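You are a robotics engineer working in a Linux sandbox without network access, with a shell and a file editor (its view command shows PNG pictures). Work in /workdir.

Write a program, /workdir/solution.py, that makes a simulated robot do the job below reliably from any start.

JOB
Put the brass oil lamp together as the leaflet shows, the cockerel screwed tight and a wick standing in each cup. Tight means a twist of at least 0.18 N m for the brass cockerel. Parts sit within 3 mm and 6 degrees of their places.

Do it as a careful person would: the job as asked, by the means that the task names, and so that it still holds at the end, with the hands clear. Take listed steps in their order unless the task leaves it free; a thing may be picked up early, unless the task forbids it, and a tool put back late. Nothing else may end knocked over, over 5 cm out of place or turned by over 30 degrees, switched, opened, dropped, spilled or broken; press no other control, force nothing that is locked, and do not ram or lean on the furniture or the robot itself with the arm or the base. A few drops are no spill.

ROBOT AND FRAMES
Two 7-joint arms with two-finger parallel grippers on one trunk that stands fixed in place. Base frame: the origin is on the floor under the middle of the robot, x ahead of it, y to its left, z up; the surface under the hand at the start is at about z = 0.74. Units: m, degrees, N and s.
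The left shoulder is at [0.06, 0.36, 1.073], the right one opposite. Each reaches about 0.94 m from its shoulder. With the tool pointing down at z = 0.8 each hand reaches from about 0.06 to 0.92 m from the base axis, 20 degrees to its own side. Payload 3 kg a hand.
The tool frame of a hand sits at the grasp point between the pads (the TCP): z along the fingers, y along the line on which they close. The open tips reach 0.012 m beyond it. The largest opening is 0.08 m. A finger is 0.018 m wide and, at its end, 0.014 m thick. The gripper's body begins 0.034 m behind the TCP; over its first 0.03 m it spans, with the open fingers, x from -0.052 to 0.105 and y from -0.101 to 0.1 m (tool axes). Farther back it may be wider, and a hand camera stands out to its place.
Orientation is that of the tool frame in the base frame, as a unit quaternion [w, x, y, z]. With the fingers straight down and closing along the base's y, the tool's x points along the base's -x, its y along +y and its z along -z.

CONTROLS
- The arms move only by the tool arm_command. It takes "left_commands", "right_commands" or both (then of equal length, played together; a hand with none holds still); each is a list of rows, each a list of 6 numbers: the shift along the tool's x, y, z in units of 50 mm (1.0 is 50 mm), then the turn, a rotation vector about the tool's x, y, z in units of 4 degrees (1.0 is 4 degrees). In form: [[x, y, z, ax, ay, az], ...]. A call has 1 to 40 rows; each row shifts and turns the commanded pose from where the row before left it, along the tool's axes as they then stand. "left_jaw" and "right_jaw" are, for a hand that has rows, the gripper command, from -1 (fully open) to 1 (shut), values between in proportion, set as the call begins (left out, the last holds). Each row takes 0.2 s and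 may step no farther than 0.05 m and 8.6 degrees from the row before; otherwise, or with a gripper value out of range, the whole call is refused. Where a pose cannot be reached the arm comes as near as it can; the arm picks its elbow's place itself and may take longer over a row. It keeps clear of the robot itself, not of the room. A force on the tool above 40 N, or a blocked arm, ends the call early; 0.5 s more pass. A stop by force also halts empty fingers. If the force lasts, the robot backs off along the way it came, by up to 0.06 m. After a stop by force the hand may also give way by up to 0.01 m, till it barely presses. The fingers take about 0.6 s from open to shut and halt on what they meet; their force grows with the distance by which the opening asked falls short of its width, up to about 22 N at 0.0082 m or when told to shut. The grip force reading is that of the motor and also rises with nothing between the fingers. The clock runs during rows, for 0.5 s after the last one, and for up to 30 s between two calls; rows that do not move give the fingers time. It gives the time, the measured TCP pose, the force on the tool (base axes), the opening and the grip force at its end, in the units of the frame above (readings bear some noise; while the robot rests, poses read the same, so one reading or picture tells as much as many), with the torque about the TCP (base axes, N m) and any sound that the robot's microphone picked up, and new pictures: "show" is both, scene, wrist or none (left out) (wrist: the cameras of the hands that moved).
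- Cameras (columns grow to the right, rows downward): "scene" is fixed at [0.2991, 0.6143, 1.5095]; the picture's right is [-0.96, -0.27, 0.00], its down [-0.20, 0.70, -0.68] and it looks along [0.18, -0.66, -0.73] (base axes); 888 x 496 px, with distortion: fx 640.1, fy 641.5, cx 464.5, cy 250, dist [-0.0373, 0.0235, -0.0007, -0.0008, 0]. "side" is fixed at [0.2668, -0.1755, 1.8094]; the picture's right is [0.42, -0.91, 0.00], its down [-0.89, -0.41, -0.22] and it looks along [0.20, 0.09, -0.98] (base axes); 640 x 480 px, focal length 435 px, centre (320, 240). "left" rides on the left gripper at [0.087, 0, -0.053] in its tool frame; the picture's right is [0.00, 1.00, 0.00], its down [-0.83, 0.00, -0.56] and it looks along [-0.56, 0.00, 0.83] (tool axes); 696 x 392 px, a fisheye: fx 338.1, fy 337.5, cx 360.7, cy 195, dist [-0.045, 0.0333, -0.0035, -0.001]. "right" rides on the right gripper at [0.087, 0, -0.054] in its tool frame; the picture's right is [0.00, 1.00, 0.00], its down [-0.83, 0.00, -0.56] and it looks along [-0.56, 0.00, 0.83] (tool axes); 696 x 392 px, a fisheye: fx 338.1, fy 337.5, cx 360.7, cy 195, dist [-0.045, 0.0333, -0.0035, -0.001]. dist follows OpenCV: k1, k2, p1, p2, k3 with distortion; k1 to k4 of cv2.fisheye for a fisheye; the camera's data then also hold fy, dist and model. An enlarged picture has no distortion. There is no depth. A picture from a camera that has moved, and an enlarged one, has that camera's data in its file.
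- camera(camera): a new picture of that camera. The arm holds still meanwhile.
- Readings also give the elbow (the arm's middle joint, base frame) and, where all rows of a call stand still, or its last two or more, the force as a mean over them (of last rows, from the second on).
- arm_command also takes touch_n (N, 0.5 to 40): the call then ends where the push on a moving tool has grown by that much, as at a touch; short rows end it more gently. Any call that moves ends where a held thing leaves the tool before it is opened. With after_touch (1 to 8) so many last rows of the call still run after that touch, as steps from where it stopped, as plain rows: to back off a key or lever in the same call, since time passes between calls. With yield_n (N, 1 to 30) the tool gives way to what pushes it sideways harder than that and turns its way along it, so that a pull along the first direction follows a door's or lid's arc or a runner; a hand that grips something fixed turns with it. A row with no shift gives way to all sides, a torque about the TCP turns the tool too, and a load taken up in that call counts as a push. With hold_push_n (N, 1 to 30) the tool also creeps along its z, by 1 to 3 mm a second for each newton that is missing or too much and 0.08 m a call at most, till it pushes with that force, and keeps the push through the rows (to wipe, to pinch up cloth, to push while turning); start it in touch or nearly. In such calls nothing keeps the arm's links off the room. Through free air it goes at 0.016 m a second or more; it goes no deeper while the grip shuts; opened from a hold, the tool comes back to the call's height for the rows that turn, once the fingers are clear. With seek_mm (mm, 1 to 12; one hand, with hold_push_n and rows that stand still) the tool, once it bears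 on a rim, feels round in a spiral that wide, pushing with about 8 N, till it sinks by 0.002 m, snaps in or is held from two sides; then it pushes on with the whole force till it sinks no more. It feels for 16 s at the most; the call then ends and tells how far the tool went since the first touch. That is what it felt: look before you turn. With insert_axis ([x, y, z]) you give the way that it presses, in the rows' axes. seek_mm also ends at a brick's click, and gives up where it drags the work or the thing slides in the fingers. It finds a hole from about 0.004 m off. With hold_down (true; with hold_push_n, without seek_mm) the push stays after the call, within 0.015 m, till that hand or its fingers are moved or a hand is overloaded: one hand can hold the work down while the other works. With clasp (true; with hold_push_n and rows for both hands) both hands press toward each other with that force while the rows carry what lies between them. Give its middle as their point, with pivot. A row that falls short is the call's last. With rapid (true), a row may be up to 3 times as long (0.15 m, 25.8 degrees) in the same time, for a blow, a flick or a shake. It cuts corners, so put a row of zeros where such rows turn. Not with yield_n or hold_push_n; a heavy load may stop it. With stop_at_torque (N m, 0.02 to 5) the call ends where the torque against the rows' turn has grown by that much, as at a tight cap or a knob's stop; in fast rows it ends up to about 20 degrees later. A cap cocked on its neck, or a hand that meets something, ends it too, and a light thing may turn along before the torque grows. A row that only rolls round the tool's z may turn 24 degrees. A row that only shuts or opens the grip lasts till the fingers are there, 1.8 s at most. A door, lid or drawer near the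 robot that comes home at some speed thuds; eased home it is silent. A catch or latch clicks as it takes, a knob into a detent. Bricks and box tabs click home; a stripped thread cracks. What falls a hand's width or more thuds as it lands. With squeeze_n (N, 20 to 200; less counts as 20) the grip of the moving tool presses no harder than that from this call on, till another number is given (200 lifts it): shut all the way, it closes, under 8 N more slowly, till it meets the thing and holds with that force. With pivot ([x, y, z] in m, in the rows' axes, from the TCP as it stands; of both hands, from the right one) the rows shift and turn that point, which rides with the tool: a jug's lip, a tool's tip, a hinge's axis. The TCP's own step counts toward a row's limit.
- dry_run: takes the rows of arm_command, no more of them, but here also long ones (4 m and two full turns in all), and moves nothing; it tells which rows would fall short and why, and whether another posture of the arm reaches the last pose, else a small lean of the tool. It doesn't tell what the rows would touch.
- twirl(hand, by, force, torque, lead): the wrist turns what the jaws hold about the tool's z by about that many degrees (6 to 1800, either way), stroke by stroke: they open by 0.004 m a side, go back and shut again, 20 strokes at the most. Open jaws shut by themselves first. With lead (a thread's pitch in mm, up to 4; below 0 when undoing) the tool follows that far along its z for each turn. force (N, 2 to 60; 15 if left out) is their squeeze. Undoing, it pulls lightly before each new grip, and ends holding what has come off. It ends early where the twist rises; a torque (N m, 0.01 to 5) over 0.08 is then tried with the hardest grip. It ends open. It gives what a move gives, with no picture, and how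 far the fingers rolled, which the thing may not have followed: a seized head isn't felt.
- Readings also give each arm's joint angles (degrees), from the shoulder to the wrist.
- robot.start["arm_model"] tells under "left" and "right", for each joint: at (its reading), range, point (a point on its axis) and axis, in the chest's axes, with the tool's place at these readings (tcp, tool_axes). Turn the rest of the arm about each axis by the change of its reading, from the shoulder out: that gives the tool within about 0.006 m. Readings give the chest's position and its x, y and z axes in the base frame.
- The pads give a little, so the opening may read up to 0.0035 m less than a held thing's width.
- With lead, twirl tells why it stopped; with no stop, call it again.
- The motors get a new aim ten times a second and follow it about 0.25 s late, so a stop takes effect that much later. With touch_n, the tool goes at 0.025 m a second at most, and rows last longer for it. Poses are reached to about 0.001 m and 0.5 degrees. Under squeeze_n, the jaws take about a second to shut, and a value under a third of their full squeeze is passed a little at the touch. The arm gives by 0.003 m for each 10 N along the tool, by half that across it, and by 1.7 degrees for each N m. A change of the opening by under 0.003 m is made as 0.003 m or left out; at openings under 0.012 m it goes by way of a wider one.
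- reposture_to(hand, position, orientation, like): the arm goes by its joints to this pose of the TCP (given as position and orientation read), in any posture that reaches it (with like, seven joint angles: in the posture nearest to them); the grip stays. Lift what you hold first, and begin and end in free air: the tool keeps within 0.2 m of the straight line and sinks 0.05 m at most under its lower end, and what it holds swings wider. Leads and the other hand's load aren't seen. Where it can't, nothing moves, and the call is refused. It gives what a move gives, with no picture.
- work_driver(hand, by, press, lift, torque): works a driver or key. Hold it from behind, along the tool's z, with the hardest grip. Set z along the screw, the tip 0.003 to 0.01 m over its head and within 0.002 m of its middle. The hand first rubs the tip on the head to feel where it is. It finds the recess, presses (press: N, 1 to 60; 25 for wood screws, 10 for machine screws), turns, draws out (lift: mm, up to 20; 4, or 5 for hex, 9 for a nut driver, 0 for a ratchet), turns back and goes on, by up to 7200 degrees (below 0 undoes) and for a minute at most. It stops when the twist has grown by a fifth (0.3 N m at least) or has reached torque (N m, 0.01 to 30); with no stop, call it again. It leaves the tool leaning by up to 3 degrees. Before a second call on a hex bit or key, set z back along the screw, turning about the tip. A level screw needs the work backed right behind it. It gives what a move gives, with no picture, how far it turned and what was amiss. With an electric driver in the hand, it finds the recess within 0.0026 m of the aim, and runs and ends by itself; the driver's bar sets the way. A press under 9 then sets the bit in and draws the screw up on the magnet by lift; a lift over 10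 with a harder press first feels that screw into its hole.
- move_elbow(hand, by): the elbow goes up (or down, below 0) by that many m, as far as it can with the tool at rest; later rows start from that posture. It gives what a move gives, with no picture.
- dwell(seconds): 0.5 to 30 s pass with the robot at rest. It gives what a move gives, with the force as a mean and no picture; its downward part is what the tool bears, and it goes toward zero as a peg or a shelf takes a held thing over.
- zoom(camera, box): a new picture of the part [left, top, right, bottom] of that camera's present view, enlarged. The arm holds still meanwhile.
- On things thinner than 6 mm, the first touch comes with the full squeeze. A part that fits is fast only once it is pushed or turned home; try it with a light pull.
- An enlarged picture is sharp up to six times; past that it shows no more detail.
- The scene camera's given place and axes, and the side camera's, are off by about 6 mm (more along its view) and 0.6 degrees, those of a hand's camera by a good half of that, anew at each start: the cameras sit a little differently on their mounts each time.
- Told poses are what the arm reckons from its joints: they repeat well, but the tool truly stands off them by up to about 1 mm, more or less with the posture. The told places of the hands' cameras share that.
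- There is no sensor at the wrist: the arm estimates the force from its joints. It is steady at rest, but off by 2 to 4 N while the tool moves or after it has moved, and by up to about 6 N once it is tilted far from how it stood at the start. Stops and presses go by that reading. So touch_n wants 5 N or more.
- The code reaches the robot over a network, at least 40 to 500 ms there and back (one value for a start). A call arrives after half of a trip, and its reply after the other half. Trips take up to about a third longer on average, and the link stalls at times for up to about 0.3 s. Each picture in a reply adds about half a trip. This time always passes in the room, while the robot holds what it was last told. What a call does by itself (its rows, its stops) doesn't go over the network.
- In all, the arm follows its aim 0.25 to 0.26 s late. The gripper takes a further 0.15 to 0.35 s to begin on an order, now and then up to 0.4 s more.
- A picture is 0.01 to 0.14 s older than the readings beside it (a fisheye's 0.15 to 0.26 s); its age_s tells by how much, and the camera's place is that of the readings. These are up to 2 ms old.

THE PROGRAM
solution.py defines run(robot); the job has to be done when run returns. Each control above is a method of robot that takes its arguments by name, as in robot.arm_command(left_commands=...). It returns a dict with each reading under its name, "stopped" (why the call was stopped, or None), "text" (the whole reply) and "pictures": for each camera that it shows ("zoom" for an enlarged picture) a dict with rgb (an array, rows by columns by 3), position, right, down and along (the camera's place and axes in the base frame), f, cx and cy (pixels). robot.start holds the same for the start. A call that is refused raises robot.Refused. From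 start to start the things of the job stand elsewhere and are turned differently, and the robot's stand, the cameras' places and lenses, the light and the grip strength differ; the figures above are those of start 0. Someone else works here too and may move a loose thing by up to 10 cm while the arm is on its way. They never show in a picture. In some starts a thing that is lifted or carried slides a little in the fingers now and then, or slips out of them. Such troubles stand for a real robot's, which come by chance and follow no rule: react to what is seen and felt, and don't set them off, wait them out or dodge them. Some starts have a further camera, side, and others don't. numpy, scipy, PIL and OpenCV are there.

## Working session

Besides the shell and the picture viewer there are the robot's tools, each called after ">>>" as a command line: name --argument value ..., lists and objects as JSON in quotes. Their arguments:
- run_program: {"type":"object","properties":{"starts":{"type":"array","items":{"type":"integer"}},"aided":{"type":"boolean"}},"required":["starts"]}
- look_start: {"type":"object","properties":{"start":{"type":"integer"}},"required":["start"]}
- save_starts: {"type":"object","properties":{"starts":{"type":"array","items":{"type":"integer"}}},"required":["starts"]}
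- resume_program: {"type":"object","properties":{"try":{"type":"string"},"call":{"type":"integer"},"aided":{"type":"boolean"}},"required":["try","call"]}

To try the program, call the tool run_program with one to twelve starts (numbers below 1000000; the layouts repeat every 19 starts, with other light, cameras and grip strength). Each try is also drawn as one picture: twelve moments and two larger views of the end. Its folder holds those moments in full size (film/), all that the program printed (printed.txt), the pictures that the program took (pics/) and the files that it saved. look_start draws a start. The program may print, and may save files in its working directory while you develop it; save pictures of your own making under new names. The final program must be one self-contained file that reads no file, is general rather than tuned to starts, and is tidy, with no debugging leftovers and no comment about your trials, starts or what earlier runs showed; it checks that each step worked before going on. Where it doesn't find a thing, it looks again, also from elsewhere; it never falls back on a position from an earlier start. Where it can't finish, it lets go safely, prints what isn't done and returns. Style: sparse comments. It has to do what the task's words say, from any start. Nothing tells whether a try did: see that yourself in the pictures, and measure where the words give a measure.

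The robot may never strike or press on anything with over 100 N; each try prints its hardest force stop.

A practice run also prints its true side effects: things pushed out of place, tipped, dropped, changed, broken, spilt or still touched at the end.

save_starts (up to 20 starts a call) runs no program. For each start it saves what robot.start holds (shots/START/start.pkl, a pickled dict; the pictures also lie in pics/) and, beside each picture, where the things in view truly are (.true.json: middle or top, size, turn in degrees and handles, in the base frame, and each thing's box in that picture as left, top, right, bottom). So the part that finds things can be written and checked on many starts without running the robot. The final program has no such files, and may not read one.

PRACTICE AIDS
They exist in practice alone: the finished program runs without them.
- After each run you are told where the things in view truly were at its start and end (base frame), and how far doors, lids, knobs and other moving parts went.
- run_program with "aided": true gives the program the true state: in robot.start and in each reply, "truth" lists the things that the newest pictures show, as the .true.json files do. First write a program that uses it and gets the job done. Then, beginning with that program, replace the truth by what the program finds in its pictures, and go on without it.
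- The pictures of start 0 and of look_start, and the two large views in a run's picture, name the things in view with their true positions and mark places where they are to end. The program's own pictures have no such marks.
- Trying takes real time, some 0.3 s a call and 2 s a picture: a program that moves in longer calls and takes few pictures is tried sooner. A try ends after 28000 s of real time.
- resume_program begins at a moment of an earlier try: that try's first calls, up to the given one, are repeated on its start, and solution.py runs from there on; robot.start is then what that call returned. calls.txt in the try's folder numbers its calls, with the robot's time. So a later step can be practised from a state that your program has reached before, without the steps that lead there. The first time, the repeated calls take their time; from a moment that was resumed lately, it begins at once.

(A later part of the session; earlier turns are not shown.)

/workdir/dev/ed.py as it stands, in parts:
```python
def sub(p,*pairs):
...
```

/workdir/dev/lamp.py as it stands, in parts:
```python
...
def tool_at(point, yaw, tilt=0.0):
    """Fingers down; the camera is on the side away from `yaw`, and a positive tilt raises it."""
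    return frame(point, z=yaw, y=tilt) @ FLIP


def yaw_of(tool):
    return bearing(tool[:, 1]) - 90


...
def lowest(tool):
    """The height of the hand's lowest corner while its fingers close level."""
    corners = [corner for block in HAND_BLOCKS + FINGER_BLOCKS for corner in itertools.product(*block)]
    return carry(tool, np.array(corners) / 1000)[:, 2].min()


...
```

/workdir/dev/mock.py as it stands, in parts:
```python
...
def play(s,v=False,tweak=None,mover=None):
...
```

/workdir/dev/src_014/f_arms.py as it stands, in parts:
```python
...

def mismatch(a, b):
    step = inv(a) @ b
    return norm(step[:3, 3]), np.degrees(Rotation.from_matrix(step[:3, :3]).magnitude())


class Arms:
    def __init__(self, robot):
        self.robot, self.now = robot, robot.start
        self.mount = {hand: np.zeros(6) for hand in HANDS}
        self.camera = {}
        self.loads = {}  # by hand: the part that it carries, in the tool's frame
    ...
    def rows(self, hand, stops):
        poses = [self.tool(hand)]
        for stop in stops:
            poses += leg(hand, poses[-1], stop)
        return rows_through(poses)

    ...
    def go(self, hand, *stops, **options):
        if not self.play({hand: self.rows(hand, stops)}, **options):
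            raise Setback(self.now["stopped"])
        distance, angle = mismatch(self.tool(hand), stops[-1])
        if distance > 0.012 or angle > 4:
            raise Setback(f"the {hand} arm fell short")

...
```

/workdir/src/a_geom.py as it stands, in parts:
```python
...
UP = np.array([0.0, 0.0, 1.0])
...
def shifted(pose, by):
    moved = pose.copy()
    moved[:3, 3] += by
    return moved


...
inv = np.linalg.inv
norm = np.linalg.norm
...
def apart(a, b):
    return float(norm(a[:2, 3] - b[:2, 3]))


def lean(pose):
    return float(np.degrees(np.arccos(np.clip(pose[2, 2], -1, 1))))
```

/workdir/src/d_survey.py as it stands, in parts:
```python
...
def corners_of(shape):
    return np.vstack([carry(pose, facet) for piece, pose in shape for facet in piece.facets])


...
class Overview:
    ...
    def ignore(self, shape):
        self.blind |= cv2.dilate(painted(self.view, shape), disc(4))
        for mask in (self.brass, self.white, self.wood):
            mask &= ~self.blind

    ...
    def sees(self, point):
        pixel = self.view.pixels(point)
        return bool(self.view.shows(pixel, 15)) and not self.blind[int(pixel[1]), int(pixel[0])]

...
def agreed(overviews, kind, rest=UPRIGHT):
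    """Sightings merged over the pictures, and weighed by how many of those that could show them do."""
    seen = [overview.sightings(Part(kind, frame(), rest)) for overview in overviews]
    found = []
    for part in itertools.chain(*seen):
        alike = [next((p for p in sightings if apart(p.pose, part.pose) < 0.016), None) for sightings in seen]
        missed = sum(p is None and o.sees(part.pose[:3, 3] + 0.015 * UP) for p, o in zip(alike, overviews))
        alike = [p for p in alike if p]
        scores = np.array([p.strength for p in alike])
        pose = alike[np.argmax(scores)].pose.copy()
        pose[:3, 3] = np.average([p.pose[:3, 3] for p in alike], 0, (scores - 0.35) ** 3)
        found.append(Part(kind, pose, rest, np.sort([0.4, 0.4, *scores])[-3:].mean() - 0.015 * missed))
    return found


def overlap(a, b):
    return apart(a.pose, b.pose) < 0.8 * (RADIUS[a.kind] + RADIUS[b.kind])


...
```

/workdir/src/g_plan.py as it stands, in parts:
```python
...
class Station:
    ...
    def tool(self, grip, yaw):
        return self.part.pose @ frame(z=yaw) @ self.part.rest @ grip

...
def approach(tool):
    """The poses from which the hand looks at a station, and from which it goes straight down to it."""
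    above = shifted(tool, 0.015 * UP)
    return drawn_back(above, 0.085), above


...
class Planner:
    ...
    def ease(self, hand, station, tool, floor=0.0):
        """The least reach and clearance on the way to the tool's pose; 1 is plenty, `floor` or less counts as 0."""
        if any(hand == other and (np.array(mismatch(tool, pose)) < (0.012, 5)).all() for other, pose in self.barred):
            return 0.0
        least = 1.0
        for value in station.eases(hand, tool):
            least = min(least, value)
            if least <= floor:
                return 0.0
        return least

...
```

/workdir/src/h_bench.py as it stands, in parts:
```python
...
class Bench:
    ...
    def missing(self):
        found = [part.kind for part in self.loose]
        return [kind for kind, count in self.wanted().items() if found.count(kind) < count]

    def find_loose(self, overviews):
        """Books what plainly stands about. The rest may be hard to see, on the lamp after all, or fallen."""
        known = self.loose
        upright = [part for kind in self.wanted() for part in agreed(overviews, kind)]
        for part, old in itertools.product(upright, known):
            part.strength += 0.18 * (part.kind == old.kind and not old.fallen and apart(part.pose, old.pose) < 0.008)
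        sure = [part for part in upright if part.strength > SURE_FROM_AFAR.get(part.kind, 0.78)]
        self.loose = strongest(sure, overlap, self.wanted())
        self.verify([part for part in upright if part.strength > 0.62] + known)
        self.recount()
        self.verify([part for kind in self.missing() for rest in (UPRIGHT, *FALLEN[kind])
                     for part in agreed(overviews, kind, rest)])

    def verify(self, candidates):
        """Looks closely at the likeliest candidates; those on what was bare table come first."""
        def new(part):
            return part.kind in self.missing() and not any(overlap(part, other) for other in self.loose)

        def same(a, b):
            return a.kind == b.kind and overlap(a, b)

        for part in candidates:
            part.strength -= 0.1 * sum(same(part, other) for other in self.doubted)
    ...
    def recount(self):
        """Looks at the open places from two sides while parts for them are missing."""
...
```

```bash
cd /workdir; cat src/i_handling.py
```

```text
# ---------------------------------------------------------------- taking and setting down

PITCH, THREAD = 0.00125, 0.0076
STOP_TORQUE, FIRM_TORQUE, TIGHT_TORQUE, PRIED = 0.32, 0.5, 0.27, 0.0015


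def seated(tool, held, point):
    """The tool moved so that what it holds stands upright at the point."""
    if lean(tool @ held) > 3:
        tool = twist([0, 0, 0, *unit(np.cross((tool @ held)[:3, 2], UP)) * np.radians(lean(tool @ held))]) @ tool
    return shifted(tool, point - (tool @ held)[:3, 3])


class Handler:
    def __init__(self, arms, bench):
        self.arms, self.bench, self.planner = arms, bench, bench.planner
        self.slack = []  # torque readings while the cockerel still turns freely

    def grasp(self, hand, part, tool):
        arms, above = self.arms, approach(tool)[1]
        arms.go(hand, above)
        if not self.bench.still_there(hand, part):
            raise Setback(f"the {part.kind} has moved")
        if not arms.reach(hand, above, tool):
            raise Setback(f"something is in the way of the {part.kind}")
        arms.jaws(hand, 0)
        if abs(arms.gap(hand) - width_of(part)) > 0.003:
            raise Setback(f"the fingers did not close on the {part.kind}")

    def release(self, hand):
        arms = self.arms
        arms.jaws(hand, arms.gap(hand) + 0.018)
        arms.loads.pop(hand, None)
        arms.go(hand, *approach(arms.tool(hand))[::-1])

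    def take(self, way):
        """Lifts the part; False if it stands so far from the plan that it needs a new one."""
        arms, hand, part = self.arms, way.hand, way.source.part
        arms.travel(hand, approach(way.take)[0], opening_for(part))
        seen = self.bench.sight_loose(hand, part)
        turn = wrap(bearing((inv(part.pose) @ seen.pose)[:, 0]), 360 if part.lying else SYMMETRY.get(part.kind, 360))
        tool = frame(seen.pose[:3, 3], z=turn) @ shifted(way.take, -part.pose[:3, 3])
        as_planned = seen.rest is part.rest and abs(turn) < 25
        part.pose, part.rest = seen.pose, seen.rest
        ease, planned_ease = (self.planner.ease(hand, way.source, pose) for pose in (tool, way.take))
        if not as_planned or ease < 0.5 * planned_ease:
            return False
        self.grasp(hand, part, tool)
        arms.loads[hand] = Part(part.kind, inv(arms.tool(hand)) @ part.pose @ part.rest)
        self.bench.loose.remove(part)
        arms.go(hand, *approach(tool)[::-1])
        self.check_grip(hand)
        return True

    def check_grip(self, hand):
        if self.arms.gap(hand) < 0.002:
            raise Setback(f"the {self.arms.loads[hand].kind} has slipped out")

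    def sight_load(self, hand):
        """Sees how far the load has slid down between the pads, or else swung or twisted; False if it cannot tell."""
        self.check_grip(hand)
        arms, load = self.arms, self.arms.loads[hand]
        view = arms.zoom(hand, placed(load.shape, arms.tool(hand)), 0.01)
        tool, shape = arms.tool(hand), SHAPES[load.kind]
        screens = placed(fingers(arms.gap(hand)), tool)
        slid, score = locate(view, shape, lambda x: shifted(tool @ frame((0, x[1], 0)) @ load.pose, x[0] * UP),
                             (0.005, 0.001), [np.arange(-0.014, 0.003, 0.001), span(0.001, 0.001)], screens)
        fits = [locate(view, shape, lambda x: tool @ frame((x[0], x[3], x[1]), y=x[2]) @ inv(tool) @ slid,
                       (0.005, 0.005, 8, 0.001), [span(0.007, 0.001)] * 2 + [span(18, 3)], screens)]
        if max(score, fits[0][1]) < 0.55:
            fits.append(locate(view, shape, lambda x: tool @ frame(x[:2:-1], z=x[0], y=x[1], x=x[2]) @ load.pose,
                               [8] * 3 + [0.005] * 3, [span(15, 3)] * 3 + [np.arange(0, 0.012, 0.003)], screens, 1.5))
        other, other_score = max(fits, key=lambda fit: fit[1])
        if max(score, other_score) < SEEN:
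            return False
        # A small shift along the line of sight is within the camera's error.
        moved = other_score > score + 0.15 and (score < 0.3 or (np.array(mismatch(slid, other)) > (0.0035, 3.5)).any())
        load.pose = inv(tool) @ (other if moved else slid)
        return True

    def lower(self, hand, tool, clear, within, seek=False):
        """Straight down to the pose from that high over it; with `seek` it feels for the hole at a touch."""
        arms, above, kind = self.arms, shifted(tool, clear * UP), self.arms.loads[hand].kind
        arms.go(hand, above)
        arrived = arms.reach(hand, above, tool, within=within)
        if not arrived and seek:
            arms.play({hand: [STILL]}, hold_push_n=8, seek_mm=4, insert_axis=(-UP @ arms.tool(hand)[:3, :3]).tolist())
            left = arms.tool(hand)[2, 3] - tool[2, 3]
            arrived = left < within or arms.reach(hand, shifted(arms.tool(hand), -left * UP), within=within)
        self.check_grip(hand)
        if not arrived:
            arms.go(hand, shifted(arms.tool(hand), (above - arms.tool(hand))[2, 3] * UP))
            raise Setback(f"the {kind} does not go down")

    def stand(self, hand, leave):
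        """Lowers the load on the table and lets go."""
        arms, load = self.arms, self.arms.loads[hand]
        arms.travel(hand, approach(leave)[0])
        planned, known = lean(leave @ load.pose), self.sight_load(hand)
        if lean(leave @ load.pose) > max(planned + 6, 12):
            raise Setback(f"the {load.kind} has swung in the fingers")
        bottom = min(corners_of(placed(load.shape, leave))[:, 2].min(), lowest(leave) - 0.001)
        self.lower(hand, shifted(leave, (TABLE + 0.0005 - bottom) * UP), 0.02, 0.005 if known else 0.018)
        pose = arms.tool(hand) @ load.pose
        self.release(hand)
        self.bench.loose.append(Part(load.kind, frame((*pose[:2, 3], TABLE), z=bearing(pose[:, 0]))))

    def fit(self, hand, goal, leave):
        """Puts the load in its place on the lamp."""
        arms, bench, load = self.arms, self.bench, self.arms.loads[hand]
        arms.travel(hand, approach(leave)[0])
        if not self.sight_load(hand):
            raise Setback(f"the {load.kind} has shifted in the fingers")
        point = bench.seat(hand, goal) + 0.0005 * UP
        if goal.place == COCKEREL:
            point[2] = TABLE + STACK["cockerel"] + THREAD
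        tool = seated(leave, load.pose, point)
        if load.kind in STACK:
            tool[2, 3] = max(tool[2, 3], ROD_GRIP_FLOOR)
        if self.planner.ease(hand, goal, tool) < 0.3 * self.planner.ease(hand, goal, leave):
            raise Setback(f"the {load.kind} hangs too far askew")
        if load.kind in STACK:
            self.lower(hand, tool, ROD_TIP + 0.004 - (tool @ load.pose)[2, 3], 0.002, seek=True)
        else:
            self.lower(hand, tool, 0.015, 0.007 if load.kind == "cup" else 0.003)
        bench.lamp.fitted.add(goal.place)
        if goal.place == COCKEREL:
            bench.lamp.tight, bench.lamp.thread_left = False, THREAD
            del arms.loads[hand]
            self.screw(hand, Posture(hand, leave).yaw, 1)
        self.release(hand)
        bench.confirm(hand, goal.place)

    def centre_wick(self, hand, place, leave):
        """Lifts a wick that stands off the middle of its cup, and sets it right."""
        arms, bench = self.arms, self.bench
        planned = bench.lamp.part(place).pose
        arms.travel(hand, approach(leave)[0], opening_for(bench.lamp.part(place)))
        bench.judge(place, None)
        wick = bench.examine(hand, place)
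        if wick is None:
            raise Setback("the wick is not as it was seen")
        take, leave = (shifted(leave, (part.pose - planned)[:3, 3]) for part in (wick, bench.lamp.part(place)))
        self.grasp(hand, wick, take)
        arms.go(hand, shifted(take, 0.003 * UP))
        arms.reach(hand, shifted(leave, 0.003 * UP), shifted(leave, 0.0005 * UP))
        self.release(hand)
        bench.confirm(hand, place)

    def screw_on(self, hand, place, leave):
        """Takes the cockerel on the rod anew, after a fresh look, for some more turns."""
        arms, bench, first_yaw = self.arms, self.bench, Posture(hand, leave).yaw
        arms.travel(hand, approach(leave)[0], 0.07)
        if not (bench.judge(place, bench.examine(hand, place)) and bench.fit_lamp(hand, 0.005, AS_IT_IS)):
            raise Setback("the cockerel is not as it was seen")
        yaw = first_yaw + 4 - (first_yaw + 4 - bearing(bench.lamp.part(place).pose[:, 0])) % 180
        arms.go(hand, *approach(self.on_cockerel(yaw)))
        if not arms.reach(hand, self.on_cockerel(yaw)):
            raise Setback("something is in the way of the cockerel")
        arms.jaws(hand, 0)
        self.screw(hand, first_yaw, 6)
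        self.release(hand)
        bench.confirm(hand, place)
        if bench.lamp.tight:
            bench.sight_lamp()

    def on_cockerel(self, yaw):
        return tool_at(self.bench.lamp.part(COCKEREL).pose[:3, 3] + HOLD["cockerel"][0] * UP, yaw)

    def screw(self, hand, first_yaw, strokes):
        """Up to that many half turns about the rod, with a new grip for each."""
        arms, lamp = self.arms, self.bench.lamp
        for stroke in range(strokes):
            if stroke:
                regrip = self.on_cockerel(yaw_of(arms.tool(hand)) + 180)
                arms.jaws(hand, 0.07)
                arms.play({hand: [[0, 0, 0, 0, 0, -5]] * 9})
                arms.go(hand, regrip)
                arms.jaws(hand, 0)
            if abs(arms.gap(hand) - HOLD["cockerel"][1]) > 0.004:
                raise Setback("the fingers lost the cockerel")
            options = {"hold_push_n": 5} if stroke == 0 or lamp.thread_left > THREAD - PITCH else {}
            for _ in range(6):
                left = Posture(hand, arms.tool(hand)).yaw - first_yaw + 180
                if left < 8:
                    break
                pace = 8 if lamp.thread_left > PITCH * 0.75 else 4
                if self.turn(hand, left, pace, stop_at_torque=STOP_TORQUE, **options):
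                    self.slack.append(arms.torque(hand))
                elif self.tighten(hand):
                    # The reading drifts; its drop as the jaws open is the twist that they passed on.
                    twisting = arms.torque(hand)
                    arms.jaws(hand, 0.03)
                    lamp.tight, lamp.thread_left = twisting - arms.torque(hand) > TIGHT_TORQUE, 0.0
                    return
        if lamp.thread_left < -1.5 * THREAD:
            lamp.thread_left = THREAD
            raise Setback("the cockerel does not come tight")

    def turn(self, hand, degrees, pace, **options):
        arms, lamp = self.arms, self.bench.lamp
        start, axis = arms.tool(hand), lamp.pose[:3, 3]
        poses = [frame(axis - turn / 360 * PITCH * UP, z=-turn) @ shifted(start, -axis)
                 for turn in np.linspace(0, degrees, int(np.ceil(degrees / pace)) + 1)]
        through = arms.play({hand: rows_through(poses)}, **options)
        lamp.thread_left -= (Posture(hand, start).yaw - Posture(hand, arms.tool(hand)).yaw) / 360 * PITCH
        return through

    def tighten(self, hand):
        """Turns on in small steps; True once the twist is well over the slack one, or pries the jaws apart."""
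        arms, slack = self.arms, np.median(self.slack or [0.15])
        for _ in range(10):
            if not self.turn(hand, 2.5, 1.25):
                raise Setback(arms.now["stopped"])
            if arms.torque(hand) - slack > FIRM_TORQUE or arms.gap(hand) > HOLD["cockerel"][1] + PRIED:
                return True
        return False

    def move_foot(self, hand, take, spot):
        """Carries the foot by its rod, just clear of the table."""
        arms, bench = self.arms, self.bench
        planned = bench.lamp.pose[:3, 3].copy()
        arms.travel(hand, approach(take)[0], opening_for(bench.lamp.part(FOOT)))
        if not bench.fit_lamp(hand, 0.008, AS_IT_IS):
            raise Setback("the foot has moved")
        take, leave = shifted(take, bench.lamp.pose[:3, 3] - planned), shifted(take, spot - planned)
        self.grasp(hand, bench.lamp.part(FOOT), take)
        arms.go(hand, shifted(take, 0.012 * UP))
        arrived = arms.reach(hand, shifted(leave, 0.008 * UP), within=0.005, touch=15)
        arms.reach(hand, shifted(arms.tool(hand), (take - arms.tool(hand))[2, 3] * UP))
        bench.lamp.pose[:2, 3] += (arms.tool(hand) - take)[:2, 3]
        self.release(hand)
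        if not (arrived and bench.fit_lamp(hand, 0.008, AS_IT_IS)):
            raise Setback("the foot did not get to its place")

    def draw_out(self, hand, source, take, shift):
        """Pinches a loose part anyhow and draws it along, just clear of the table."""
        arms, part = self.arms, source.part
        arms.travel(hand, approach(take)[0], source.opening)
        take = shifted(take, (self.bench.sight_loose(hand, part).pose - part.pose)[:3, 3])
        arms.go(hand, approach(take)[1])
        if not arms.reach(hand, take):
            raise Setback(f"something is in the way of the {part.kind}")
        arms.jaws(hand, 0)
        arms.reach(hand, shifted(take, 0.003 * UP), shifted(take, shift + 0.002 * UP))
        part.pose[:2, 3] += (arms.tool(hand) - take)[:2, 3]
        arms.jaws(hand, source.opening)
        arms.go(hand, *approach(arms.tool(hand))[::-1])

    def withdraw(self):
        """Opens hands that carry nothing and brings both up."""
        arms = self.arms
        for hand in HANDS:
            if hand in arms.loads:
                arms.play({hand: [STILL] * 4}, 0)
            if arms.gap(hand) < 0.002:
                arms.loads.pop(hand, None)
            if hand not in arms.loads and arms.gap(hand) < 0.065:
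                arms.jaws(hand, arms.gap(hand) + 0.014)
            if arms.tool(hand)[2, 3] < LOOKOUT - 0.005:
                hover, above = approach(arms.tool(hand))
                arms.play({hand: arms.rows(hand, [above, hover, overhead(hand, hover)])})
```

```bash
cd /workdir; cat src/j_job.py; cat dev/tail.py dev/mk.sh dev/mkdrop.sh dev/build.sh
```

```text
# ---------------------------------------------------------------- the job

class Job:
    def __init__(self, robot):
        self.arms = Arms(robot)
        self.bench = Bench(self.arms)
        self.planner = self.bench.planner
        self.handler = Handler(self.arms, self.bench)
        self.surveyed, self.sited, self.set_aside = False, False, False
        self.tried, self.setbacks = None, 0

    def station(self, part, lamp_shape, without=(), yaws=None):
        others = [piece for other in self.bench.loose if other not in (part, *without) for piece in other.shape]
        return Station(part, self.planner.room, others + lamp_shape, yaws)

    def access(self, part, lamp_shape, without=()):
        return max(self.planner.access(self.station(part, lamp_shape, without), any_grips(part)))

    def goals(self, kind, lamp):
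        return [station_on(lamp, place, self.planner.room) for place in range(len(PLACES))
                if PLACES[place][0] == kind and place not in lamp.fitted]

    def free_spots(self, part, site):
        """Points of the table where the part could stand, away from the lamp's way to its site; the best come first."""
        planner, spots = self.planner, []
        here, there = self.bench.lamp.pose[:3, 3], site.pose[:3, 3]
        for spot in planner.spots(part.radius + 0.02, 0.03):
            room = min(off_line(spot, here, there)[0] - 0.11, planner.clearance(spot, spot) - 0.03,
                       *[norm(spot - p.pose[:3, 3]) - p.radius - 0.06 * p.fallen
                         for p in self.bench.loose if p is not part])
            if room - part.radius > 0.02:
                spots.append((norm(spot[:2] - (0.45, 0)) - 2 * min(room - part.radius, 0.05), spot))
        return [spot for _, spot in sorted(spots, key=lambda pair: pair[0])]

    def resting(self, part, spot, rest=UPRIGHT, yaws=ALL_ROUND):
        return self.station(Part(part.kind, frame(spot), rest), self.bench.lamp.shape(), [part], yaws)

    def way_aside(self, part, site):
        """A way to a spot from which the part can later be fitted, with the lesser ease of the two moves."""
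        if part.fallen:
            return self.way_up(part, site)
        source, goals, grips = self.station(part, self.bench.lamp.shape()), self.goals(part.kind, site), any_grips(part)
        limit = min(max(self.planner.access(source, grips)), 0.8)
        standing_then = site.finished() if part.kind not in ("bulbous stem", "crown") else site.shape()
        best = None
        for spot in self.free_spots(part, site)[:40 * (limit > 0)]:
            later = self.station(Part(part.kind, frame(spot)), standing_then, [part], ALL_ROUND)
            onward = [way for goal in goals if (way := self.planner.way(later, goal, FITTING_GRIPS[part.kind]))]
            if not onward:
                continue
            flat = [yaw_of(onward[0].take) + turn for turn in (0, 180, -15, 165, 15, 195)]
            goal = self.resting(part, spot, yaws=flat if part.kind == "cockerel" else ALL_ROUND)
            if way := self.planner.way(source, goal, grips):
                eases = [step.ease for step in onward]
                way.ease = min(way.ease, (max(eases) + sum(eases) / len(goals)) / 2)
                best = way if best is None or way.ease > best.ease else best
                if best.ease >= limit:
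                    break
        return best

    def way_up(self, part, site):
        """A way that stands a fallen part up or turns it well over; failing that, one to where there is room for it."""
        planner, source, grips = self.planner, self.station(part, self.bench.lamp.shape()), any_grips(part)
        turning = [grip for grip in grips
                   if lean(most_upright(part.kind, grip)) < max(RIGHTS_ITSELF, lean(part.rest) - 78)]
        spots = self.free_spots(part, site)[:25]
        for grip, spot in itertools.product([g for g in turning if max(planner.access(source, [g])) > 0.25], spots):
            way = planner.way(source, self.resting(part, spot, most_upright(part.kind, grip)), [grip])
            if way and way.ease > 0.4:
                return way
        for spot in spots if turning else []:
            later = self.resting(part, spot, part.rest)
            yaws = [yaw for yaw in ALL_ROUND
                    if any(planner.ease(hand, later, later.tool(turning[0], yaw), 0.6) for hand in HANDS)]
            way = yaws and planner.way(source, self.resting(part, spot, part.rest, yaws), grips)
            if way:
                return way

    def within_reach(self, hand, station, tool):
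        sweep = [tool @ frame(z=turn) for turn in range(60, station.sweep + 1, 60)]
        if self.arms.reaches(hand, [approach(tool)[0], tool, *sweep]):
            return True
        self.planner.barred.append((hand, tool))
        return False

    def follow(self, way):
        """Carries a part along the way; False if the plan has to be made again first."""
        if not (self.within_reach(way.hand, way.source, way.take) and self.within_reach(way.hand, way.goal, way.leave)):
            return False
        self.tried = way.hand, way.take
        if not self.handler.take(way):
            return False
        self.tried = way.hand, way.leave
        if way.goal.place is None:
            self.handler.stand(way.hand, way.leave)
        else:
            self.handler.fit(way.hand, way.goal, way.leave)
        self.tried = None
        self.surveyed &= not way.source.part.fallen
        return True

    def site_at(self, spot, wanted, leaving):
        """The lamp at the spot, if it can be built there and its rod leaves the parts near it within reach."""
        site = self.planner.lamp_at(spot, wanted)
        near = [p for p in self.bench.loose if p not in leaving and norm(p.pose[:3, 3] - spot) < 0.22]
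        if site and all(self.access(p, site.shape(), leaving) >= min(wanted, 0.7 * self.access(p, [])) for p in near):
            return site

    def choose_site(self):
        """Leaves the foot where it is if the lamp can be built there, else clears a way and moves it."""
        bench, planner = self.bench, self.planner
        here = bench.lamp.pose[:3, 3].copy()
        site = self.site_at(here, 0.3, [])
        if site:
            bench.lamp.pose[:3, :3], self.sited = site.pose[:3, :3], True
            return

        def in_way(spot):
            return [p for p in bench.loose if off_line(p.pose[:3, 3], here, spot)[0] < RADIUS["foot"] + p.radius + 0.012]

        spots = [spot for spot in planner.spots(0.08, 0.03)
                 if planner.clearance(spot, spot) > 0.17 and planner.clearance(here, spot) > 0.07
                 and max(norm((spot - shoulder)[:2]) for shoulder in SHOULDER.values()) < 0.74 and spot[0] > 0.4]
        for spot in sorted(spots, key=lambda s: norm(s - here) + sum(0.05 + p.radius for p in in_way(s)))[:25]:
            site = self.site_at(spot, 0.55, in_way(spot))
            grip = site and self.foot_grip(spot)
            if grip and all(self.access(p, bench.lamp.shape()) for p in in_way(spot)):
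                for part in in_way(spot):
                    self.clear_away(part, site)
                self.tried = grip
                self.handler.move_foot(*grip, spot)
                bench.lamp.pose[:3, :3], self.sited = site.pose[:3, :3], True
                return
        site = planner.lamp_at(here, LEAST_EASE)
        if site is None:
            raise Setback("there is no room to build the lamp")
        bench.lamp.pose[:3, :3], self.sited = site.pose[:3, :3], True

    def foot_grip(self, spot):
        foot = self.bench.lamp.part(FOOT)
        source, goal = self.station(foot, []), self.station(Part("foot", frame(spot)), [])
        grips = []
        for hand, grip in itertools.product(HANDS, FITTING_GRIPS["foot"]):
            ease, take = self.planner.stance(hand, source, grip)
            if ease:
                grips.append((min(ease, self.planner.ease(hand, goal, shifted(take, spot - foot.pose[:3, 3]))), hand, take))
        ease, *grip = max(grips, key=lambda entry: entry[0], default=(0,))
        return grip if ease > FAIR_EASE else None

    def clear_away(self, part, site):
        for _ in range(6):
            way = self.way_aside(part, site)
            if way is None:
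                break
            if self.follow(way):
                return
        raise Setback(f"the {part.kind} cannot be moved out of the way")

    def make_room(self):
        """Moves the parts that the crown would put out of reach."""
        lamp = self.bench.lamp
        for part in [p for p in self.bench.loose if p.kind != "crown" and apart(p.pose, lamp.pose) < 0.25]:
            later = self.access(part, lamp.finished())
            if later < FAIR_EASE and (way := self.way_aside(part, lamp)) and way.ease > 1.3 * later:
                self.clear_away(part, lamp)
        self.set_aside = True

    def fit_next(self):
        lamp = self.bench.lamp
        kind = PLACES[lamp.open_places()[0]][0]
        parts = [part for part in self.bench.loose if part.kind == kind]
        if not parts:
            raise Setback(f"no {kind} is in sight")
        sources = [self.station(part, lamp.shape()) for part in parts if not part.fallen]
        way = sources and self.planner.best_way(sources, self.goals(kind, lamp))
        for part in parts:
            if not way or way.ease < FAIR_EASE:
                detour = self.way_aside(part, lamp)
                way = detour if detour and (not way or detour.ease > 1.5 * way.ease) else way
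        if way:
            self.follow(way)
        elif not any(self.unblock(part) or self.draw_out(part) for part in parts):
            self.planner.barred.clear()
            raise Setback(f"no hand can bring the {kind} to its place")

    def unblock(self, part):
        """Takes away a neighbour that keeps the hands off the part; False if that would not help."""
        lamp = self.bench.lamp
        near = [p for p in self.bench.loose if p is not part and apart(p.pose, part.pose) < 0.13]
        if self.access(part, lamp.shape(), near) < self.access(part, lamp.shape()) + 0.2:
            return False
        for other in sorted(near, key=lambda p: apart(p.pose, part.pose) - self.access(part, lamp.shape(), [p])):
            if way := self.way_aside(other, lamp):
                self.follow(way)
                return True
        return False

    def draw_out(self, part):
        """Draws a part that no proper grip gets at into the open; False if that cannot be done."""
        planner, source = self.planner, self.station(part, self.bench.lamp.shape())
        source.opening = min(2 * part.radius + 0.016, 0.08)
        tools = [(hand, source.tool(grip, 0)) for grip in rough_grips(part, source.opening) for hand in HANDS]
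        tools = sorted(tools, key=lambda pair: -planner.ease(pair[0], source, pair[1], LEAST_EASE))[:6]
        shifts = [spot - part.pose[:3, 3] for spot in self.free_spots(part, self.bench.lamp)]
        for shift in sorted((shift for shift in shifts if norm(shift) > 0.04), key=norm)[:20]:
            for hand, take in tools:
                clear = all(planner.ease(hand, source, shifted(take, share * shift), LEAST_EASE)
                            for share in np.linspace(0, 1, 6))
                if clear and self.within_reach(hand, source, take):
                    self.tried, self.surveyed = (hand, take), False
                    self.handler.draw_out(hand, source, take, shift)
                    return True
        return False

    def work_on(self, place, action):
        """Brings the hand that suits best to bear on a part that is on the lamp."""
        goal = station_on(self.bench.lamp, place, self.planner.room)
        grips = FITTING_GRIPS[goal.part.kind]
        ease, tool, hand = max(((*self.planner.stance(hand, goal, grip), hand) for grip in grips for hand in HANDS),
                               key=lambda stance: stance[0])
        if not ease:
            self.planner.barred.clear()
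            raise Setback(f"no hand can get at the {goal.part.kind}")
        if self.within_reach(hand, goal, tool):
            self.tried = hand, tool
            action(hand, place, tool)
            self.tried = None

    def set_down(self, hand):
        """Stands what the hand carries on a free spot of the table."""
        load = self.arms.loads[hand]
        grip, part = inv(load.pose), Part(load.kind, frame())
        for spot in self.free_spots(part, self.bench.lamp):
            goal = self.resting(part, spot, most_upright(load.kind, grip))
            ease, leave = self.planner.stance(hand, goal, grip)
            if ease > FAIR_EASE and self.within_reach(hand, goal, leave):
                self.tried = hand, leave
                return self.handler.stand(hand, leave)
        raise Setback(f"there is no room to set the {load.kind} down")

    def inspect(self):
        """Looks the finished lamp over from above; False if a wick needs setting right."""
        bench = self.bench
        hand = next(bench.tour(bench.lamp.pose[:3, 3] + 0.12 * UP, (32, 20)))
        for place in sorted(bench.lamp.fitted)[:-len(RINGS) - 1:-1]:
            bench.confirm(hand, place)
        return not bench.lamp.off_centre

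    def take_stock(self):
        self.bench.take_stock()
        self.surveyed = True
        if CROWN not in self.bench.lamp.fitted:
            self.sited = self.set_aside = False

    def advance(self):
        """Does the next thing; True once the lamp is finished and checked."""
        lamp = self.bench.lamp
        if self.arms.loads:
            self.set_down(*self.arms.loads)
        elif not self.surveyed:
            self.take_stock()
        elif not self.sited:
            self.choose_site()
        elif lamp.open_places() == [CROWN] and not self.set_aside:
            self.make_room()
        elif COCKEREL in lamp.fitted and not lamp.tight:
            self.work_on(COCKEREL, self.handler.screw_on)
        elif lamp.off_centre:
            self.work_on(min(lamp.off_centre), self.handler.centre_wick)
        elif lamp.open_places():
            self.fit_next()
        else:
            return self.inspect()
        return False

    def retire(self):
        if self.arms.loads:
            self.set_down(*self.arms.loads)
        for hand in HANDS:
            self.arms.park(hand)
        return True

    def attempt(self, step):
        """The step's result, or None after a setback, from which the hands then draw back."""
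        self.tried = None
        try:
            return step()
        except (Setback, self.arms.robot.Refused) as setback:
            print(f"Setback: {setback}.")
            self.planner.barred += [self.tried] * bool(self.tried)
            self.surveyed, self.setbacks = False, self.setbacks + 1
            self.handler.withdraw()


def run(robot):
    job = Job(robot)
    done = any(job.attempt(job.advance) for _ in range(120) if job.setbacks < 20)
    any(job.attempt(job.retire) for _ in range(5))
    if not done:
        lamp = job.bench.lamp
        left = [kind for place, (kind, _) in enumerate(PLACES) if place not in lamp.fitted]
        print("Not done:", ", ".join(left + ["tightening"] * (not lamp.tight)) or "the last check")


# ================================================================ DEV ONLY
import time as _time, pickle as _pickle, traceback as _tb, sys as _sys
_LOG = open('log.txt', 'w'); _S = {'n': 0, 't': 0, 'truth': [], 'fits': [], 'known': [], 'set': [], 'job': None}
_NAME = {'lamp foot': 'foot', 'five-armed crown': 'crown', 'brass cockerel': 'cockerel', 'oil cup': 'cup', 'cotton wick': 'wick', 'bulbous stem': 'bulbous stem', 'ribbed stem': 'ribbed stem'}
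def _log(*a): print(f"[{_S['n']} {_S['t']:.0f}s]", *a, file=_LOG, flush=True)
def _mm(v): return '(' + ' '.join('%.1f' % (x * 1000) for x in v) + ')'
def _p(T): return '(%.3f %.3f %.3f y%.0f t%.0f)' % (*T[:3, 3], yaw_of(T), np.degrees(np.arcsin(T[2, 0])))
def _near(kind, at):
    c = [t for t in _S['truth'] if _NAME.get(t['name']) == kind]
    if not c: return ''
    def base(t):
        p = np.array([*t['centre'][:2], t['foot_top_z'][0]])
        return p - 0.0065 * toward(t['yaw'] + 90) if kind == 'crown' else p
    t = min(c, key=lambda t: norm(base(t) - at))
    return f"err{_mm(at - base(t))} tilt{t['tilt']}"
class _Proxy:
    def __init__(s, r): s.r = r; s.start = r.start; s.Refused = r.Refused
    def __getattr__(s, name):
        def call(**kw):
            _S['n'] += 1
            out = getattr(s.r, name)(**kw)
            _S['t'] = out.get('time', _S['t'])
            if name == 'move_elbow': _log('   elbow', kw['hand'], out[kw['hand'] + '_elbow'], out['stopped'] or '')
            if out.get('truth') and out.get('pictures'):
                _S['truth'] = out['truth']
                for t in out['truth']:
                    if t['name'] in _NAME and not any(k['name'] == t['name'] and norm(np.subtract(k['centre'], t['centre'])) < 0.003 and abs(k['tilt'] - t['tilt']) < 4 for k in _S['known']):
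                        _S['known'].append(t)
                        if _S['n'] > 14 and (t['foot_top_z'][0] < 0.75 or (t['tilt'] > 4 and t['centre'][2] < 1.0)): _log('   TRUTH new', t['name'], t['centre'], 'tilt', t['tilt'], t['foot_top_z'])
            if name == 'arm_command':
                o = {k: v for k, v in kw.items() if 'commands' not in k and 'jaw' not in k}
                h = 'left' if 'left_commands' in kw else 'right'
                snd = [(k, v) for k, v in out.items() if 'sound' in k or 'hear' in k or 'micro' in k]
                if 'insert_axis' in o: del o['insert_axis']
                if out['stopped'] or 'seek_mm' in o or 'stop_at_torque' in o or snd:
                    _log('   arm', h, o, out[h + '_position'], 'F', out[h + '_ft_force'], 'Mz', out[h + '_moment'][2], 'gap', out[h + '_finger_gap'], (out['stopped'] or '').split('): ')[-1][:40], snd or '', [l for l in out['text'].split('\n') if 'seek' in l or 'felt' in l] if 'seek_mm' in o else '')
            if name == 'dry_run' and 'fall short' in out['text']: _log('   dry', out['text'][:200])
            return out
        return call
def _kind(shape): return next((k for k, v in SHAPES.items() if len(v) == len(shape) and v[0][0] is shape[0][0]), 'lamp')
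_locate = locate
def locate(view, shape, pose_of, spread, search, screens=(), blur_mm=0.8):
    pose, score = _locate(view, shape, pose_of, spread, search, screens, blur_mm)
    kind = _kind(shape)
    _S['fits'].append((_S['n'], kind, score, pose, pose_of(np.zeros(len(spread))), view.mount.copy(), [(_PIECES.index(p) if p in _PIECES else None, T) for p, T in screens], [(_PIECES.index(p), T) for p, T in shape]))
    return pose, score
_PIECES = list({id(p): p for v in SHAPES.values() for p, _ in v}.values())
_standing = standing
def standing(view, shape, pose, reach, screens=(), headings=None):
    t0 = _time.process_time(); out, score = _standing(view, shape, pose, reach, screens, headings)
    kind = _kind(shape)
    _log(f"   fit {kind}{'' if lean(shape[0][1]) < 1 else '/%.0f' % lean(shape[0][1])} s={score:.2f} d{_mm((out - pose)[:2, 3])} turn {bearing((inv(pose) @ out)[:, 0]):.1f}", _near('foot' if kind == 'lamp' else kind, out[:3, 3]), '%.1fs' % (_time.process_time() - t0))
    return out, score
def _wrap(cls, name, before=None, after=None):
    f = getattr(cls, name); static = isinstance(cls.__dict__[name], staticmethod)
    def g(*a, **k):
        if before: _log(name, before(*a, **k))
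        t0 = _time.process_time(); out = f(*a, **k)
        if after: _log('  ', name, '->', after(out, *a, **k), '%.1fs' % (_time.process_time() - t0))
        return out
    setattr(cls, name, staticmethod(g) if static else g)
_wrap(Handler, 'take', lambda s, w: f"{w.source.part.kind} {w.hand} ease {w.ease:.2f} {_p(w.take)} -> place {w.goal.place} {_p(w.leave)}")
_wrap(Handler, 'grasp', None, lambda o, s, h, k, T: f"gap {s.arms.gap(h)} off{_mm((s.arms.tool(h) - T)[:3, 3])} grip {s.arms.now[h + '_grip_force']}")
_cl = Handler.sight_load
def _sight_load(s, h):
    l = s.arms.loads[h]; p0 = l.pose.copy(); n = len(_S['fits']); o = _cl(s, h); T = s.arms.tool(h)
    _log('   load', l.kind, o, f"took d{_mm((l.pose - p0)[:3, 3])} sw {mismatch(l.pose, p0)[1]:.1f} {_near(l.kind, (T @ l.pose)[:3, 3])}", *[f"| s={F[2]:.2f} d{_mm((inv(T) @ F[3] - p0)[:3, 3])} sw {mismatch(inv(T) @ F[3], p0)[1]:.1f}" for F in _S['fits'][n:]])
    return o
Handler.sight_load = _sight_load
_tu = Handler.turn
def _turn(s, h, deg, per, **o):
    out = _tu(s, h, deg, per, **o)
    if not o: _S.setdefault('steps', []).append('%.2f/%.1f' % (s.arms.torque(h), s.arms.gap(h) * 1000))
    return out
Handler.turn = _turn
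_ts = Bench.take_stock
def _take_stock(s):
    _ts(s)
    if not _S.get('dumped'): _S['dumped'] = 1; _pickle.dump((s.lamp.pose, [(p.kind, p.pose) for p in s.loose], vars(s.planner.room)), open('state.pkl', 'wb'))
Bench.take_stock = _take_stock
_in = Job.inspect
def _inspect(s):
    o = _in(s)
    if o:
        h = max(HANDS, key=lambda h: apart(s.arms.tool(h), PARKED[h])); s.arms.look(h); T = [t for t in _S['truth'] if t['name'] in _NAME]
        c = np.array(next((t['centre'] for t in T if t['name'] == 'brass cockerel'), [0, 0, 0])); f = np.array(next((t['centre'] for t in T if t['name'] == 'lamp foot'), s.bench.lamp.pose[:3, 3]))
        cups = [t for t in T if t['name'] == 'oil cup']; wicks = [t for t in T if t['name'] == 'cotton wick']
        _log('END', *[f"{t['name'][-4:]} z{t['foot_top_z'][0]} t{t['tilt']}" for t in T if t not in cups + wicks],
             '| cups', *[f"r{norm((t['centre'] - f)[:2]) * 1000:.0f} z{t['foot_top_z'][0]} t{t['tilt']}," for t in cups],
             '| wicks', *[f"d{min([norm(np.subtract(t['centre'], k['centre'])[:2]) for k in cups] or [0]) * 1000:.1f} z{t['foot_top_z'][0]} t{t['tilt']}," for t in wicks])
    return o
Job.inspect = _inspect
_wrap(Bench, 'still_there', None, lambda o, s, h, p: f"{p.kind} s={_S['fits'][-1][2]:.2f} d{_mm(((inv(s.arms.tool(h)) @ (_S['fits'][-1][3] - p.pose)))[:3, 3])}")
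_wrap(Handler, 'lower', None, lambda o, s, h, T, *a, **k: f"off{_mm((s.arms.tool(h) - T)[:3, 3])} F {s.arms.now[h + '_ft_force']} gap {s.arms.gap(h)}")
_wrap(Handler, 'tighten', None, lambda o, s, h: f"{o} slack {np.median(s.slack or [9]):.2f} left {s.bench.lamp.thread_left * 1000:.2f} " + ' '.join(_S.pop('steps')))
_ja = Arms.jaws
def _jaws(s, h, gap):
    before, g = s.torque(h), s.gap(h); _ja(s, h, gap)
    if gap and 0.007 < g < 0.016: _log('   opened', h, 'Mz %.2f -> %.2f' % (before, s.torque(h)), 'F', s.now[h + '_ft_force'])
Arms.jaws = _jaws
_wrap(Handler, 'centre_wick', lambda s, h, p, T: f"{h} {p} {_p(T)}")
_wrap(Handler, 'screw_on', lambda s, h, p, T: f"{h} {p} {_p(T)}")
_wrap(Handler, 'move_foot', lambda s, h, T, spot: f"{h} {_p(T)} -> {spot}")
_wrap(Bench, 'calibrate', None, lambda o, s, h: f"{h} {_mm(s.arms.mount[h][:3])} {np.degrees(s.arms.mount[h][3:]).round(2)} " + _near('foot', s.lamp.pose[:3, 3]))
_wrap(Bench, 'find_loose', None, lambda o, s, ov: f"missing {s.missing()} " + ' '.join(f"{p.kind[:3]}{'/%.0f' % lean(p.rest) if p.fallen else ''}:{p.strength:.2f}({p.pose[0, 3]:.3f},{p.pose[1, 3]:.3f})" for p in s.loose))
_wrap(Bench, 'examine', None, lambda o, s, h, p: f"{p} {o and round(apart(o.pose, s.lamp.part(p).pose) * 1000, 1)}")
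_wrap(Job, 'site_at', None, lambda o, s, spot, w, l: f"{spot.round(3)} {o and round(bearing(o.pose[:, 0]))}")
_wrap(Job, 'way_aside', None, lambda o, s, p, site: f"{p.kind} {p.pose[:2, 3].round(3)} {o and (round(o.ease, 2), o.goal.part.pose[:2, 3].round(2))}")
_wrap(Planner, 'best_way', None, lambda o, *a: o and round(o.ease, 2))
_wrap(Job, 'inspect', None, lambda o, s: _S.update(done=o) or o)
_wrap(Bench, 'close_look', None, lambda o, s, h, p, r: f"{p.kind} r{r} from {p.strength:.2f}/{lean(p.rest):.0f} ({p.pose[0, 3]:.3f},{p.pose[1, 3]:.3f}) " + (f"{o.strength:.2f}/{lean(o.rest):.0f} " if o else 'None ') + _near(p.kind, (o or p).pose[:3, 3]))
_wrap(Job, 'unblock', None, lambda o, s, p: f"{p.kind} {o}")
_wrap(Job, 'draw_out', None, lambda o, s, p: f"{p.kind} {o}")
_wrap(Handler, 'draw_out', lambda s, h, src, T, shift: f"{h} {_p(T)} {_mm(shift)}")
_wrap(Handler, 'stand', None, lambda o, s, h, T: f"{s.bench.loose[-1].pose[:2, 3].round(3)}")
_DROP = {}
_tk = Handler.take
def _take(s, way):
    ok = _tk(s, way); kind = way.source.part.kind
    if 'rng' not in _S: _S['rng'] = np.random.default_rng(int(abs(s.bench.lamp.pose[0, 3]) * 1e7))
    rng = _S['rng']
    if ok and way.goal.place is not None and (kind, way.goal.place) not in _S.setdefault('dropped', []) and rng.random() < _DROP.get(kind, 0):
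        _S['dropped'].append((kind, way.goal.place)); a, h = s.arms, way.hand
        T = a.tool(h); T = shifted(T, (rng.uniform(.93, 1.02) - T[2, 3]) * UP)
        if kind != 'crown': T = tool_at(T[:3, 3], yaw_of(T), rng.uniform(-10, 45))
        a.play({h: a.rows(h, [shifted(a.tool(h), .04 * UP), T])})
        a.play({h: a.rows(h, [shifted(a.tool(h), .05 * UP)])}, 0.07); a.loads.pop(h)
        _log('DROPPED', kind, _p(T)); s.arms.play({h: [STILL] * 10}); raise Setback('dev drop ' + kind)
    return ok
Handler.take = _take
def _init(s, *a):
    Exception.__init__(s, *a); _log('SETBACK', *a); _S['set'] += [a[0][:60]] * ('dev drop' not in a[0])
    if len(_S['set']) > _MAX_SETBACKS: raise SystemError('too many setbacks')
Setback.__init__ = _init
_MAX_SETBACKS = 5
_run = run
def run(robot):
    try:
        _run(_Proxy(robot))
    except Exception:
        _log(_tb.format_exc()[-900:]); print(_tb.format_exc()[-60:])
    _pickle.dump(_S['fits'], open('fits.pkl', 'wb'))
    print('DONE' if _S.get('done') else 'FAILED', _S['n'], 'calls', _S['t'], 's')
cd /workdir; sh dev/build.sh; cat dev/lamp.py dev/tail.py > solution.py; python3 -c "import ast;ast.parse(open('solution.py').read())"; python3 -m pyflakes dev/lamp.py 2>/dev/null
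cd /workdir; sh dev/mk.sh; echo "_DROP.update($1); _MAX_SETBACKS = 7" >> solution.py
cd /workdir; cat src/[a-z]_*.py > ${1:-dev/lamp.py}
```

```bash
cd /workdir; cp -r src dev/src_016pre; cat > /tmp/e.py <<'E'
import sys; sys.path.insert(0,'dev')
from ed import sub
sub('src/a_geom.py',
('''def lean(pose):''','''def mismatch(a, b):
    step = inv(a) @ b
    return norm(step[:3, 3]), np.degrees(Rotation.from_matrix(step[:3, :3]).magnitude())


def alike(a, b, distance, angle):
    return (np.array(mismatch(a, b)) < (distance, angle)).all()


def lean(pose):'''))
sub('src/f_arms.py',
('''def mismatch(a, b):
    step = inv(a) @ b
    return norm(step[:3, 3]), np.degrees(Rotation.from_matrix(step[:3, :3]).magnitude())


''',''),
('''        distance, angle = mismatch(self.tool(hand), stops[-1])
        if distance > 0.012 or angle > 4:
''','''        if not alike(self.tool(hand), stops[-1], 0.012, 4):
'''))
sub('src/g_plan.py',
('(np.array(mismatch(tool, pose)) < (0.012, 5)).all()','alike(tool, pose, 0.012, 5)'))
sub('src/d_survey.py',
('''        alike = [next((p for p in sightings if apart(p.pose, part.pose) < 0.016), None) for sightings in seen]
        missed = sum(p is None and o.sees(part.pose[:3, 3] + 0.015 * UP) for p, o in zip(alike, overviews))
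        alike = [p for p in alike if p]
        scores = np.array([p.strength for p in alike])
        pose = alike[np.argmax(scores)].pose.copy()
        pose[:3, 3] = np.average([p.pose[:3, 3] for p in alike], 0, (scores - 0.35) ** 3)
''','''        same = [next((p for p in sightings if apart(p.pose, part.pose) < 0.016), None) for sightings in seen]
        missed = sum(p is None and o.sees(part.pose[:3, 3] + 0.015 * UP) for p, o in zip(same, overviews))
        same = [p for p in same if p]
        scores = np.array([p.strength for p in same])
        pose = same[np.argmax(scores)].pose.copy()
        pose[:3, 3] = np.average([p.pose[:3, 3] for p in same], 0, (scores - 0.35) ** 3)
'''))
sub('src/i_handling.py',
('''        arms, above = self.arms, approach(tool)[1]
        arms.go(hand, above)
        if not self.bench.still_there''','''        arms, top = self.arms, corners_of(part.shape)[:, 2].max()
        above = shifted(tool, np.clip(top + 0.003 - lowest(tool), 0.015, 0.04) * UP)
        arms.go(hand, above)
        if not self.bench.still_there'''),
('as_planned = seen.rest is part.rest and abs(turn) < 25','as_planned = alike(seen.rest, part.rest, 0.002, 4) and abs(turn) < 25'),
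('(score < 0.3 or (np.array(mismatch(slid, other)) > (0.0035, 3.5)).any())','(score < 0.3 or not alike(slid, other, 0.0035, 3.5))'))
sub('src/h_bench.py',
('''        self.recount()
        self.verify([part for kind''','''        self.recount()
        for overview, part in itertools.product(overviews, self.loose):
            overview.ignore(part.shape)
        self.verify([part for kind'''),
('''            return part.kind in self.missing() and not any(overlap(part, other) for other in self.loose)

        def same(a, b):
            return a.kind == b.kind and overlap(a, b)
''','''            return part.kind in self.missing() and not any(
                apart(part.pose, other.pose) < 0.012 if part.lying else overlap(part, other) for other in self.loose)

        def same(a, b):
            return a.kind == b.kind and overlap(a, b)
'''))
sub('dev/tail.py',
('''        T = a.tool(h); T = shifted(T, (rng.uniform(.93, 1.02) - T[2, 3]) * UP)
        if kind != 'crown': T = tool_at(T[:3, 3], yaw_of(T), rng.uniform(-10, 45))
        a.play({h: a.rows(h, [shifted(a.tool(h), .04 * UP), T])})
        a.play({h: a.rows(h, [shifted(a.tool(h), .05 * UP)])}, 0.07); a.loads.pop(h)
''','''        T = shifted(a.tool(h), rng.uniform(-.04, .02) * UP)
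        if kind != 'crown': T = tool_at(T[:3, 3], yaw_of(T), rng.uniform(-20, 30))
        a.play({h: a.rows(h, [T])})
        a.play({h: a.rows(h, [shifted(a.tool(h), .04 * UP)])}, 0.07); a.loads.pop(h)
'''))
E
python3 /tmp/e.py; sh dev/build.sh; sed -n 1,60p dev/mock.py; ls runs | tr '\n' ' '; du -sh runs; df -h /workdir | tail -1
```

```text
"""mock.py layouts... [-v] [-fall kind] [-move] : the planner alone"""
import sys,pickle,time,glob
sys.path.insert(0,'/workdir/dev')
from lamp import *
class R: start={}; Refused=KeyError
class Moved(Exception): pass
def play(s,v=False,tweak=None,mover=None):
    job=Job(R); b=job.bench; b.lamp.pose,b.loose,job.planner.room=pickle.load(open(f'/workdir/dev/worlds/{s}.pkl','rb'))
    out=[];H=job.handler; cur={}
    job.arms.reaches=lambda *a:True; b.take_stock=lambda:None; H.withdraw=lambda:None; job.inspect=lambda:True
    def take(w):
        cur['n']=cur.get('n',0)+1
        if mover and mover(job,w.source.part,cur['n'],out): raise Moved()
        b.loose.remove(w.source.part); cur['w']=w; return True
    def least(w): return min(job.planner.ease(w.hand,w.source,w.take),job.planner.ease(w.hand,w.goal,w.leave))
    def stand(h,leave):
        w=cur['w'];p=w.source.part;T=leave@inv(w.take)@p.pose@p.rest;l=lean(T)
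        if l<26: q=Part(p.kind,frame((*T[:2,3],TABLE),z=bearing(T[:,0])))
        else: q=Part(p.kind,frame(w.goal.part.pose[:3,3],z=bearing(T[:,2])),p.rest if abs(l-lean(p.rest))<5 else (UPRIGHT if p.kind=='cup' else FALLEN[p.kind][0]))
        b.loose.append(q); out.append(f"[{p.kind[:3]}{h[0]}{least(w):.1f}{' %.0f>%.0f'%(lean(p.rest),l) if p.fallen else ''}]")
    def fit(h,goal,leave):
        w=cur['w']; b.lamp.fitted.add(goal.place); b.lamp.tight=True; out.append(f"{w.source.part.kind[:2]}{h[0]}{least(w):.1f}"[:7].replace('0.','.').replace('1.0',''))
        if tweak: tweak(job)
    def move_foot(h,take,spot): out.append(f"<foot {b.lamp.pose[:2,3].round(2)}>{spot[:2].round(2)}>"); b.lamp.pose[:3,3]=spot
    def draw_out(h,src,take,shift):
        p=src.part;p.pose[:3,3]+=shift;out.append(f"[draw>{p.kind[:3]}{h[0]} {norm(shift)*100:.0f}cm {job.planner.ease(h,src,take):.1f}]")
    H.take,H.stand,H.fit,H.move_foot,H.draw_out=take,stand,fit,move_foot,draw_out
    if tweak: tweak(job)
    t=time.time(); done=False
    for k in range(45):
        try:
            done=job.advance()
            if done: break
        except Moved: job.surveyed=False
        except Setback as e: out.append(f'SETBACK {e} '+' '.join(f'{p.kind[:3]}{p.pose[:2,3].round(2)}' for p in b.loose[:4])); break
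    return done,f"{s} {'ok' if done else 'FAIL'} {time.time()-t:.0f}s @{b.lamp.pose[:2,3].round(2)} "+' '.join(out)
if __name__=='__main__':
    L=[int(a) for a in sys.argv[1:] if a.isdigit()] or sorted(int(f.split('/')[-1][:-4]) for f in glob.glob('/workdir/dev/worlds/*.pkl'))
    from multiprocessing import Pool
    with Pool(2) as P:
        for d,line in P.imap(play,L): print(line,flush=True)
002_start0 003_start0 004_start0 005_start0 006_start0 007_start0 008_start0 008_start13 008_start14 008_start15 008_start2 008_start4 008_start7 008_start9 009_start0 010_start0 010_start2 011_start1 011_start13 011_start15 011_start3 011_start4 011_start5 011_start7 011_start9 012_start1 013_start10 013_start11 013_start12 013_start13 013_start15 013_start16 013_start17 013_start18 013_start6 013_start7 013_start8 013_start9 014_start11 014_start13 014_start17 014_start19 014_start20 014_start21 014_start22 014_start23 014_start24 014_start33 014_start7 014_start9 015_start38 015_start39 015_start40 015_start41 015_start42 015_start43 015_start44 015_start45 015_start46 015_start47 015_start48 015_start49 4.2G	runs
/dev/vda        252G  5.6G   76G   7% /
```

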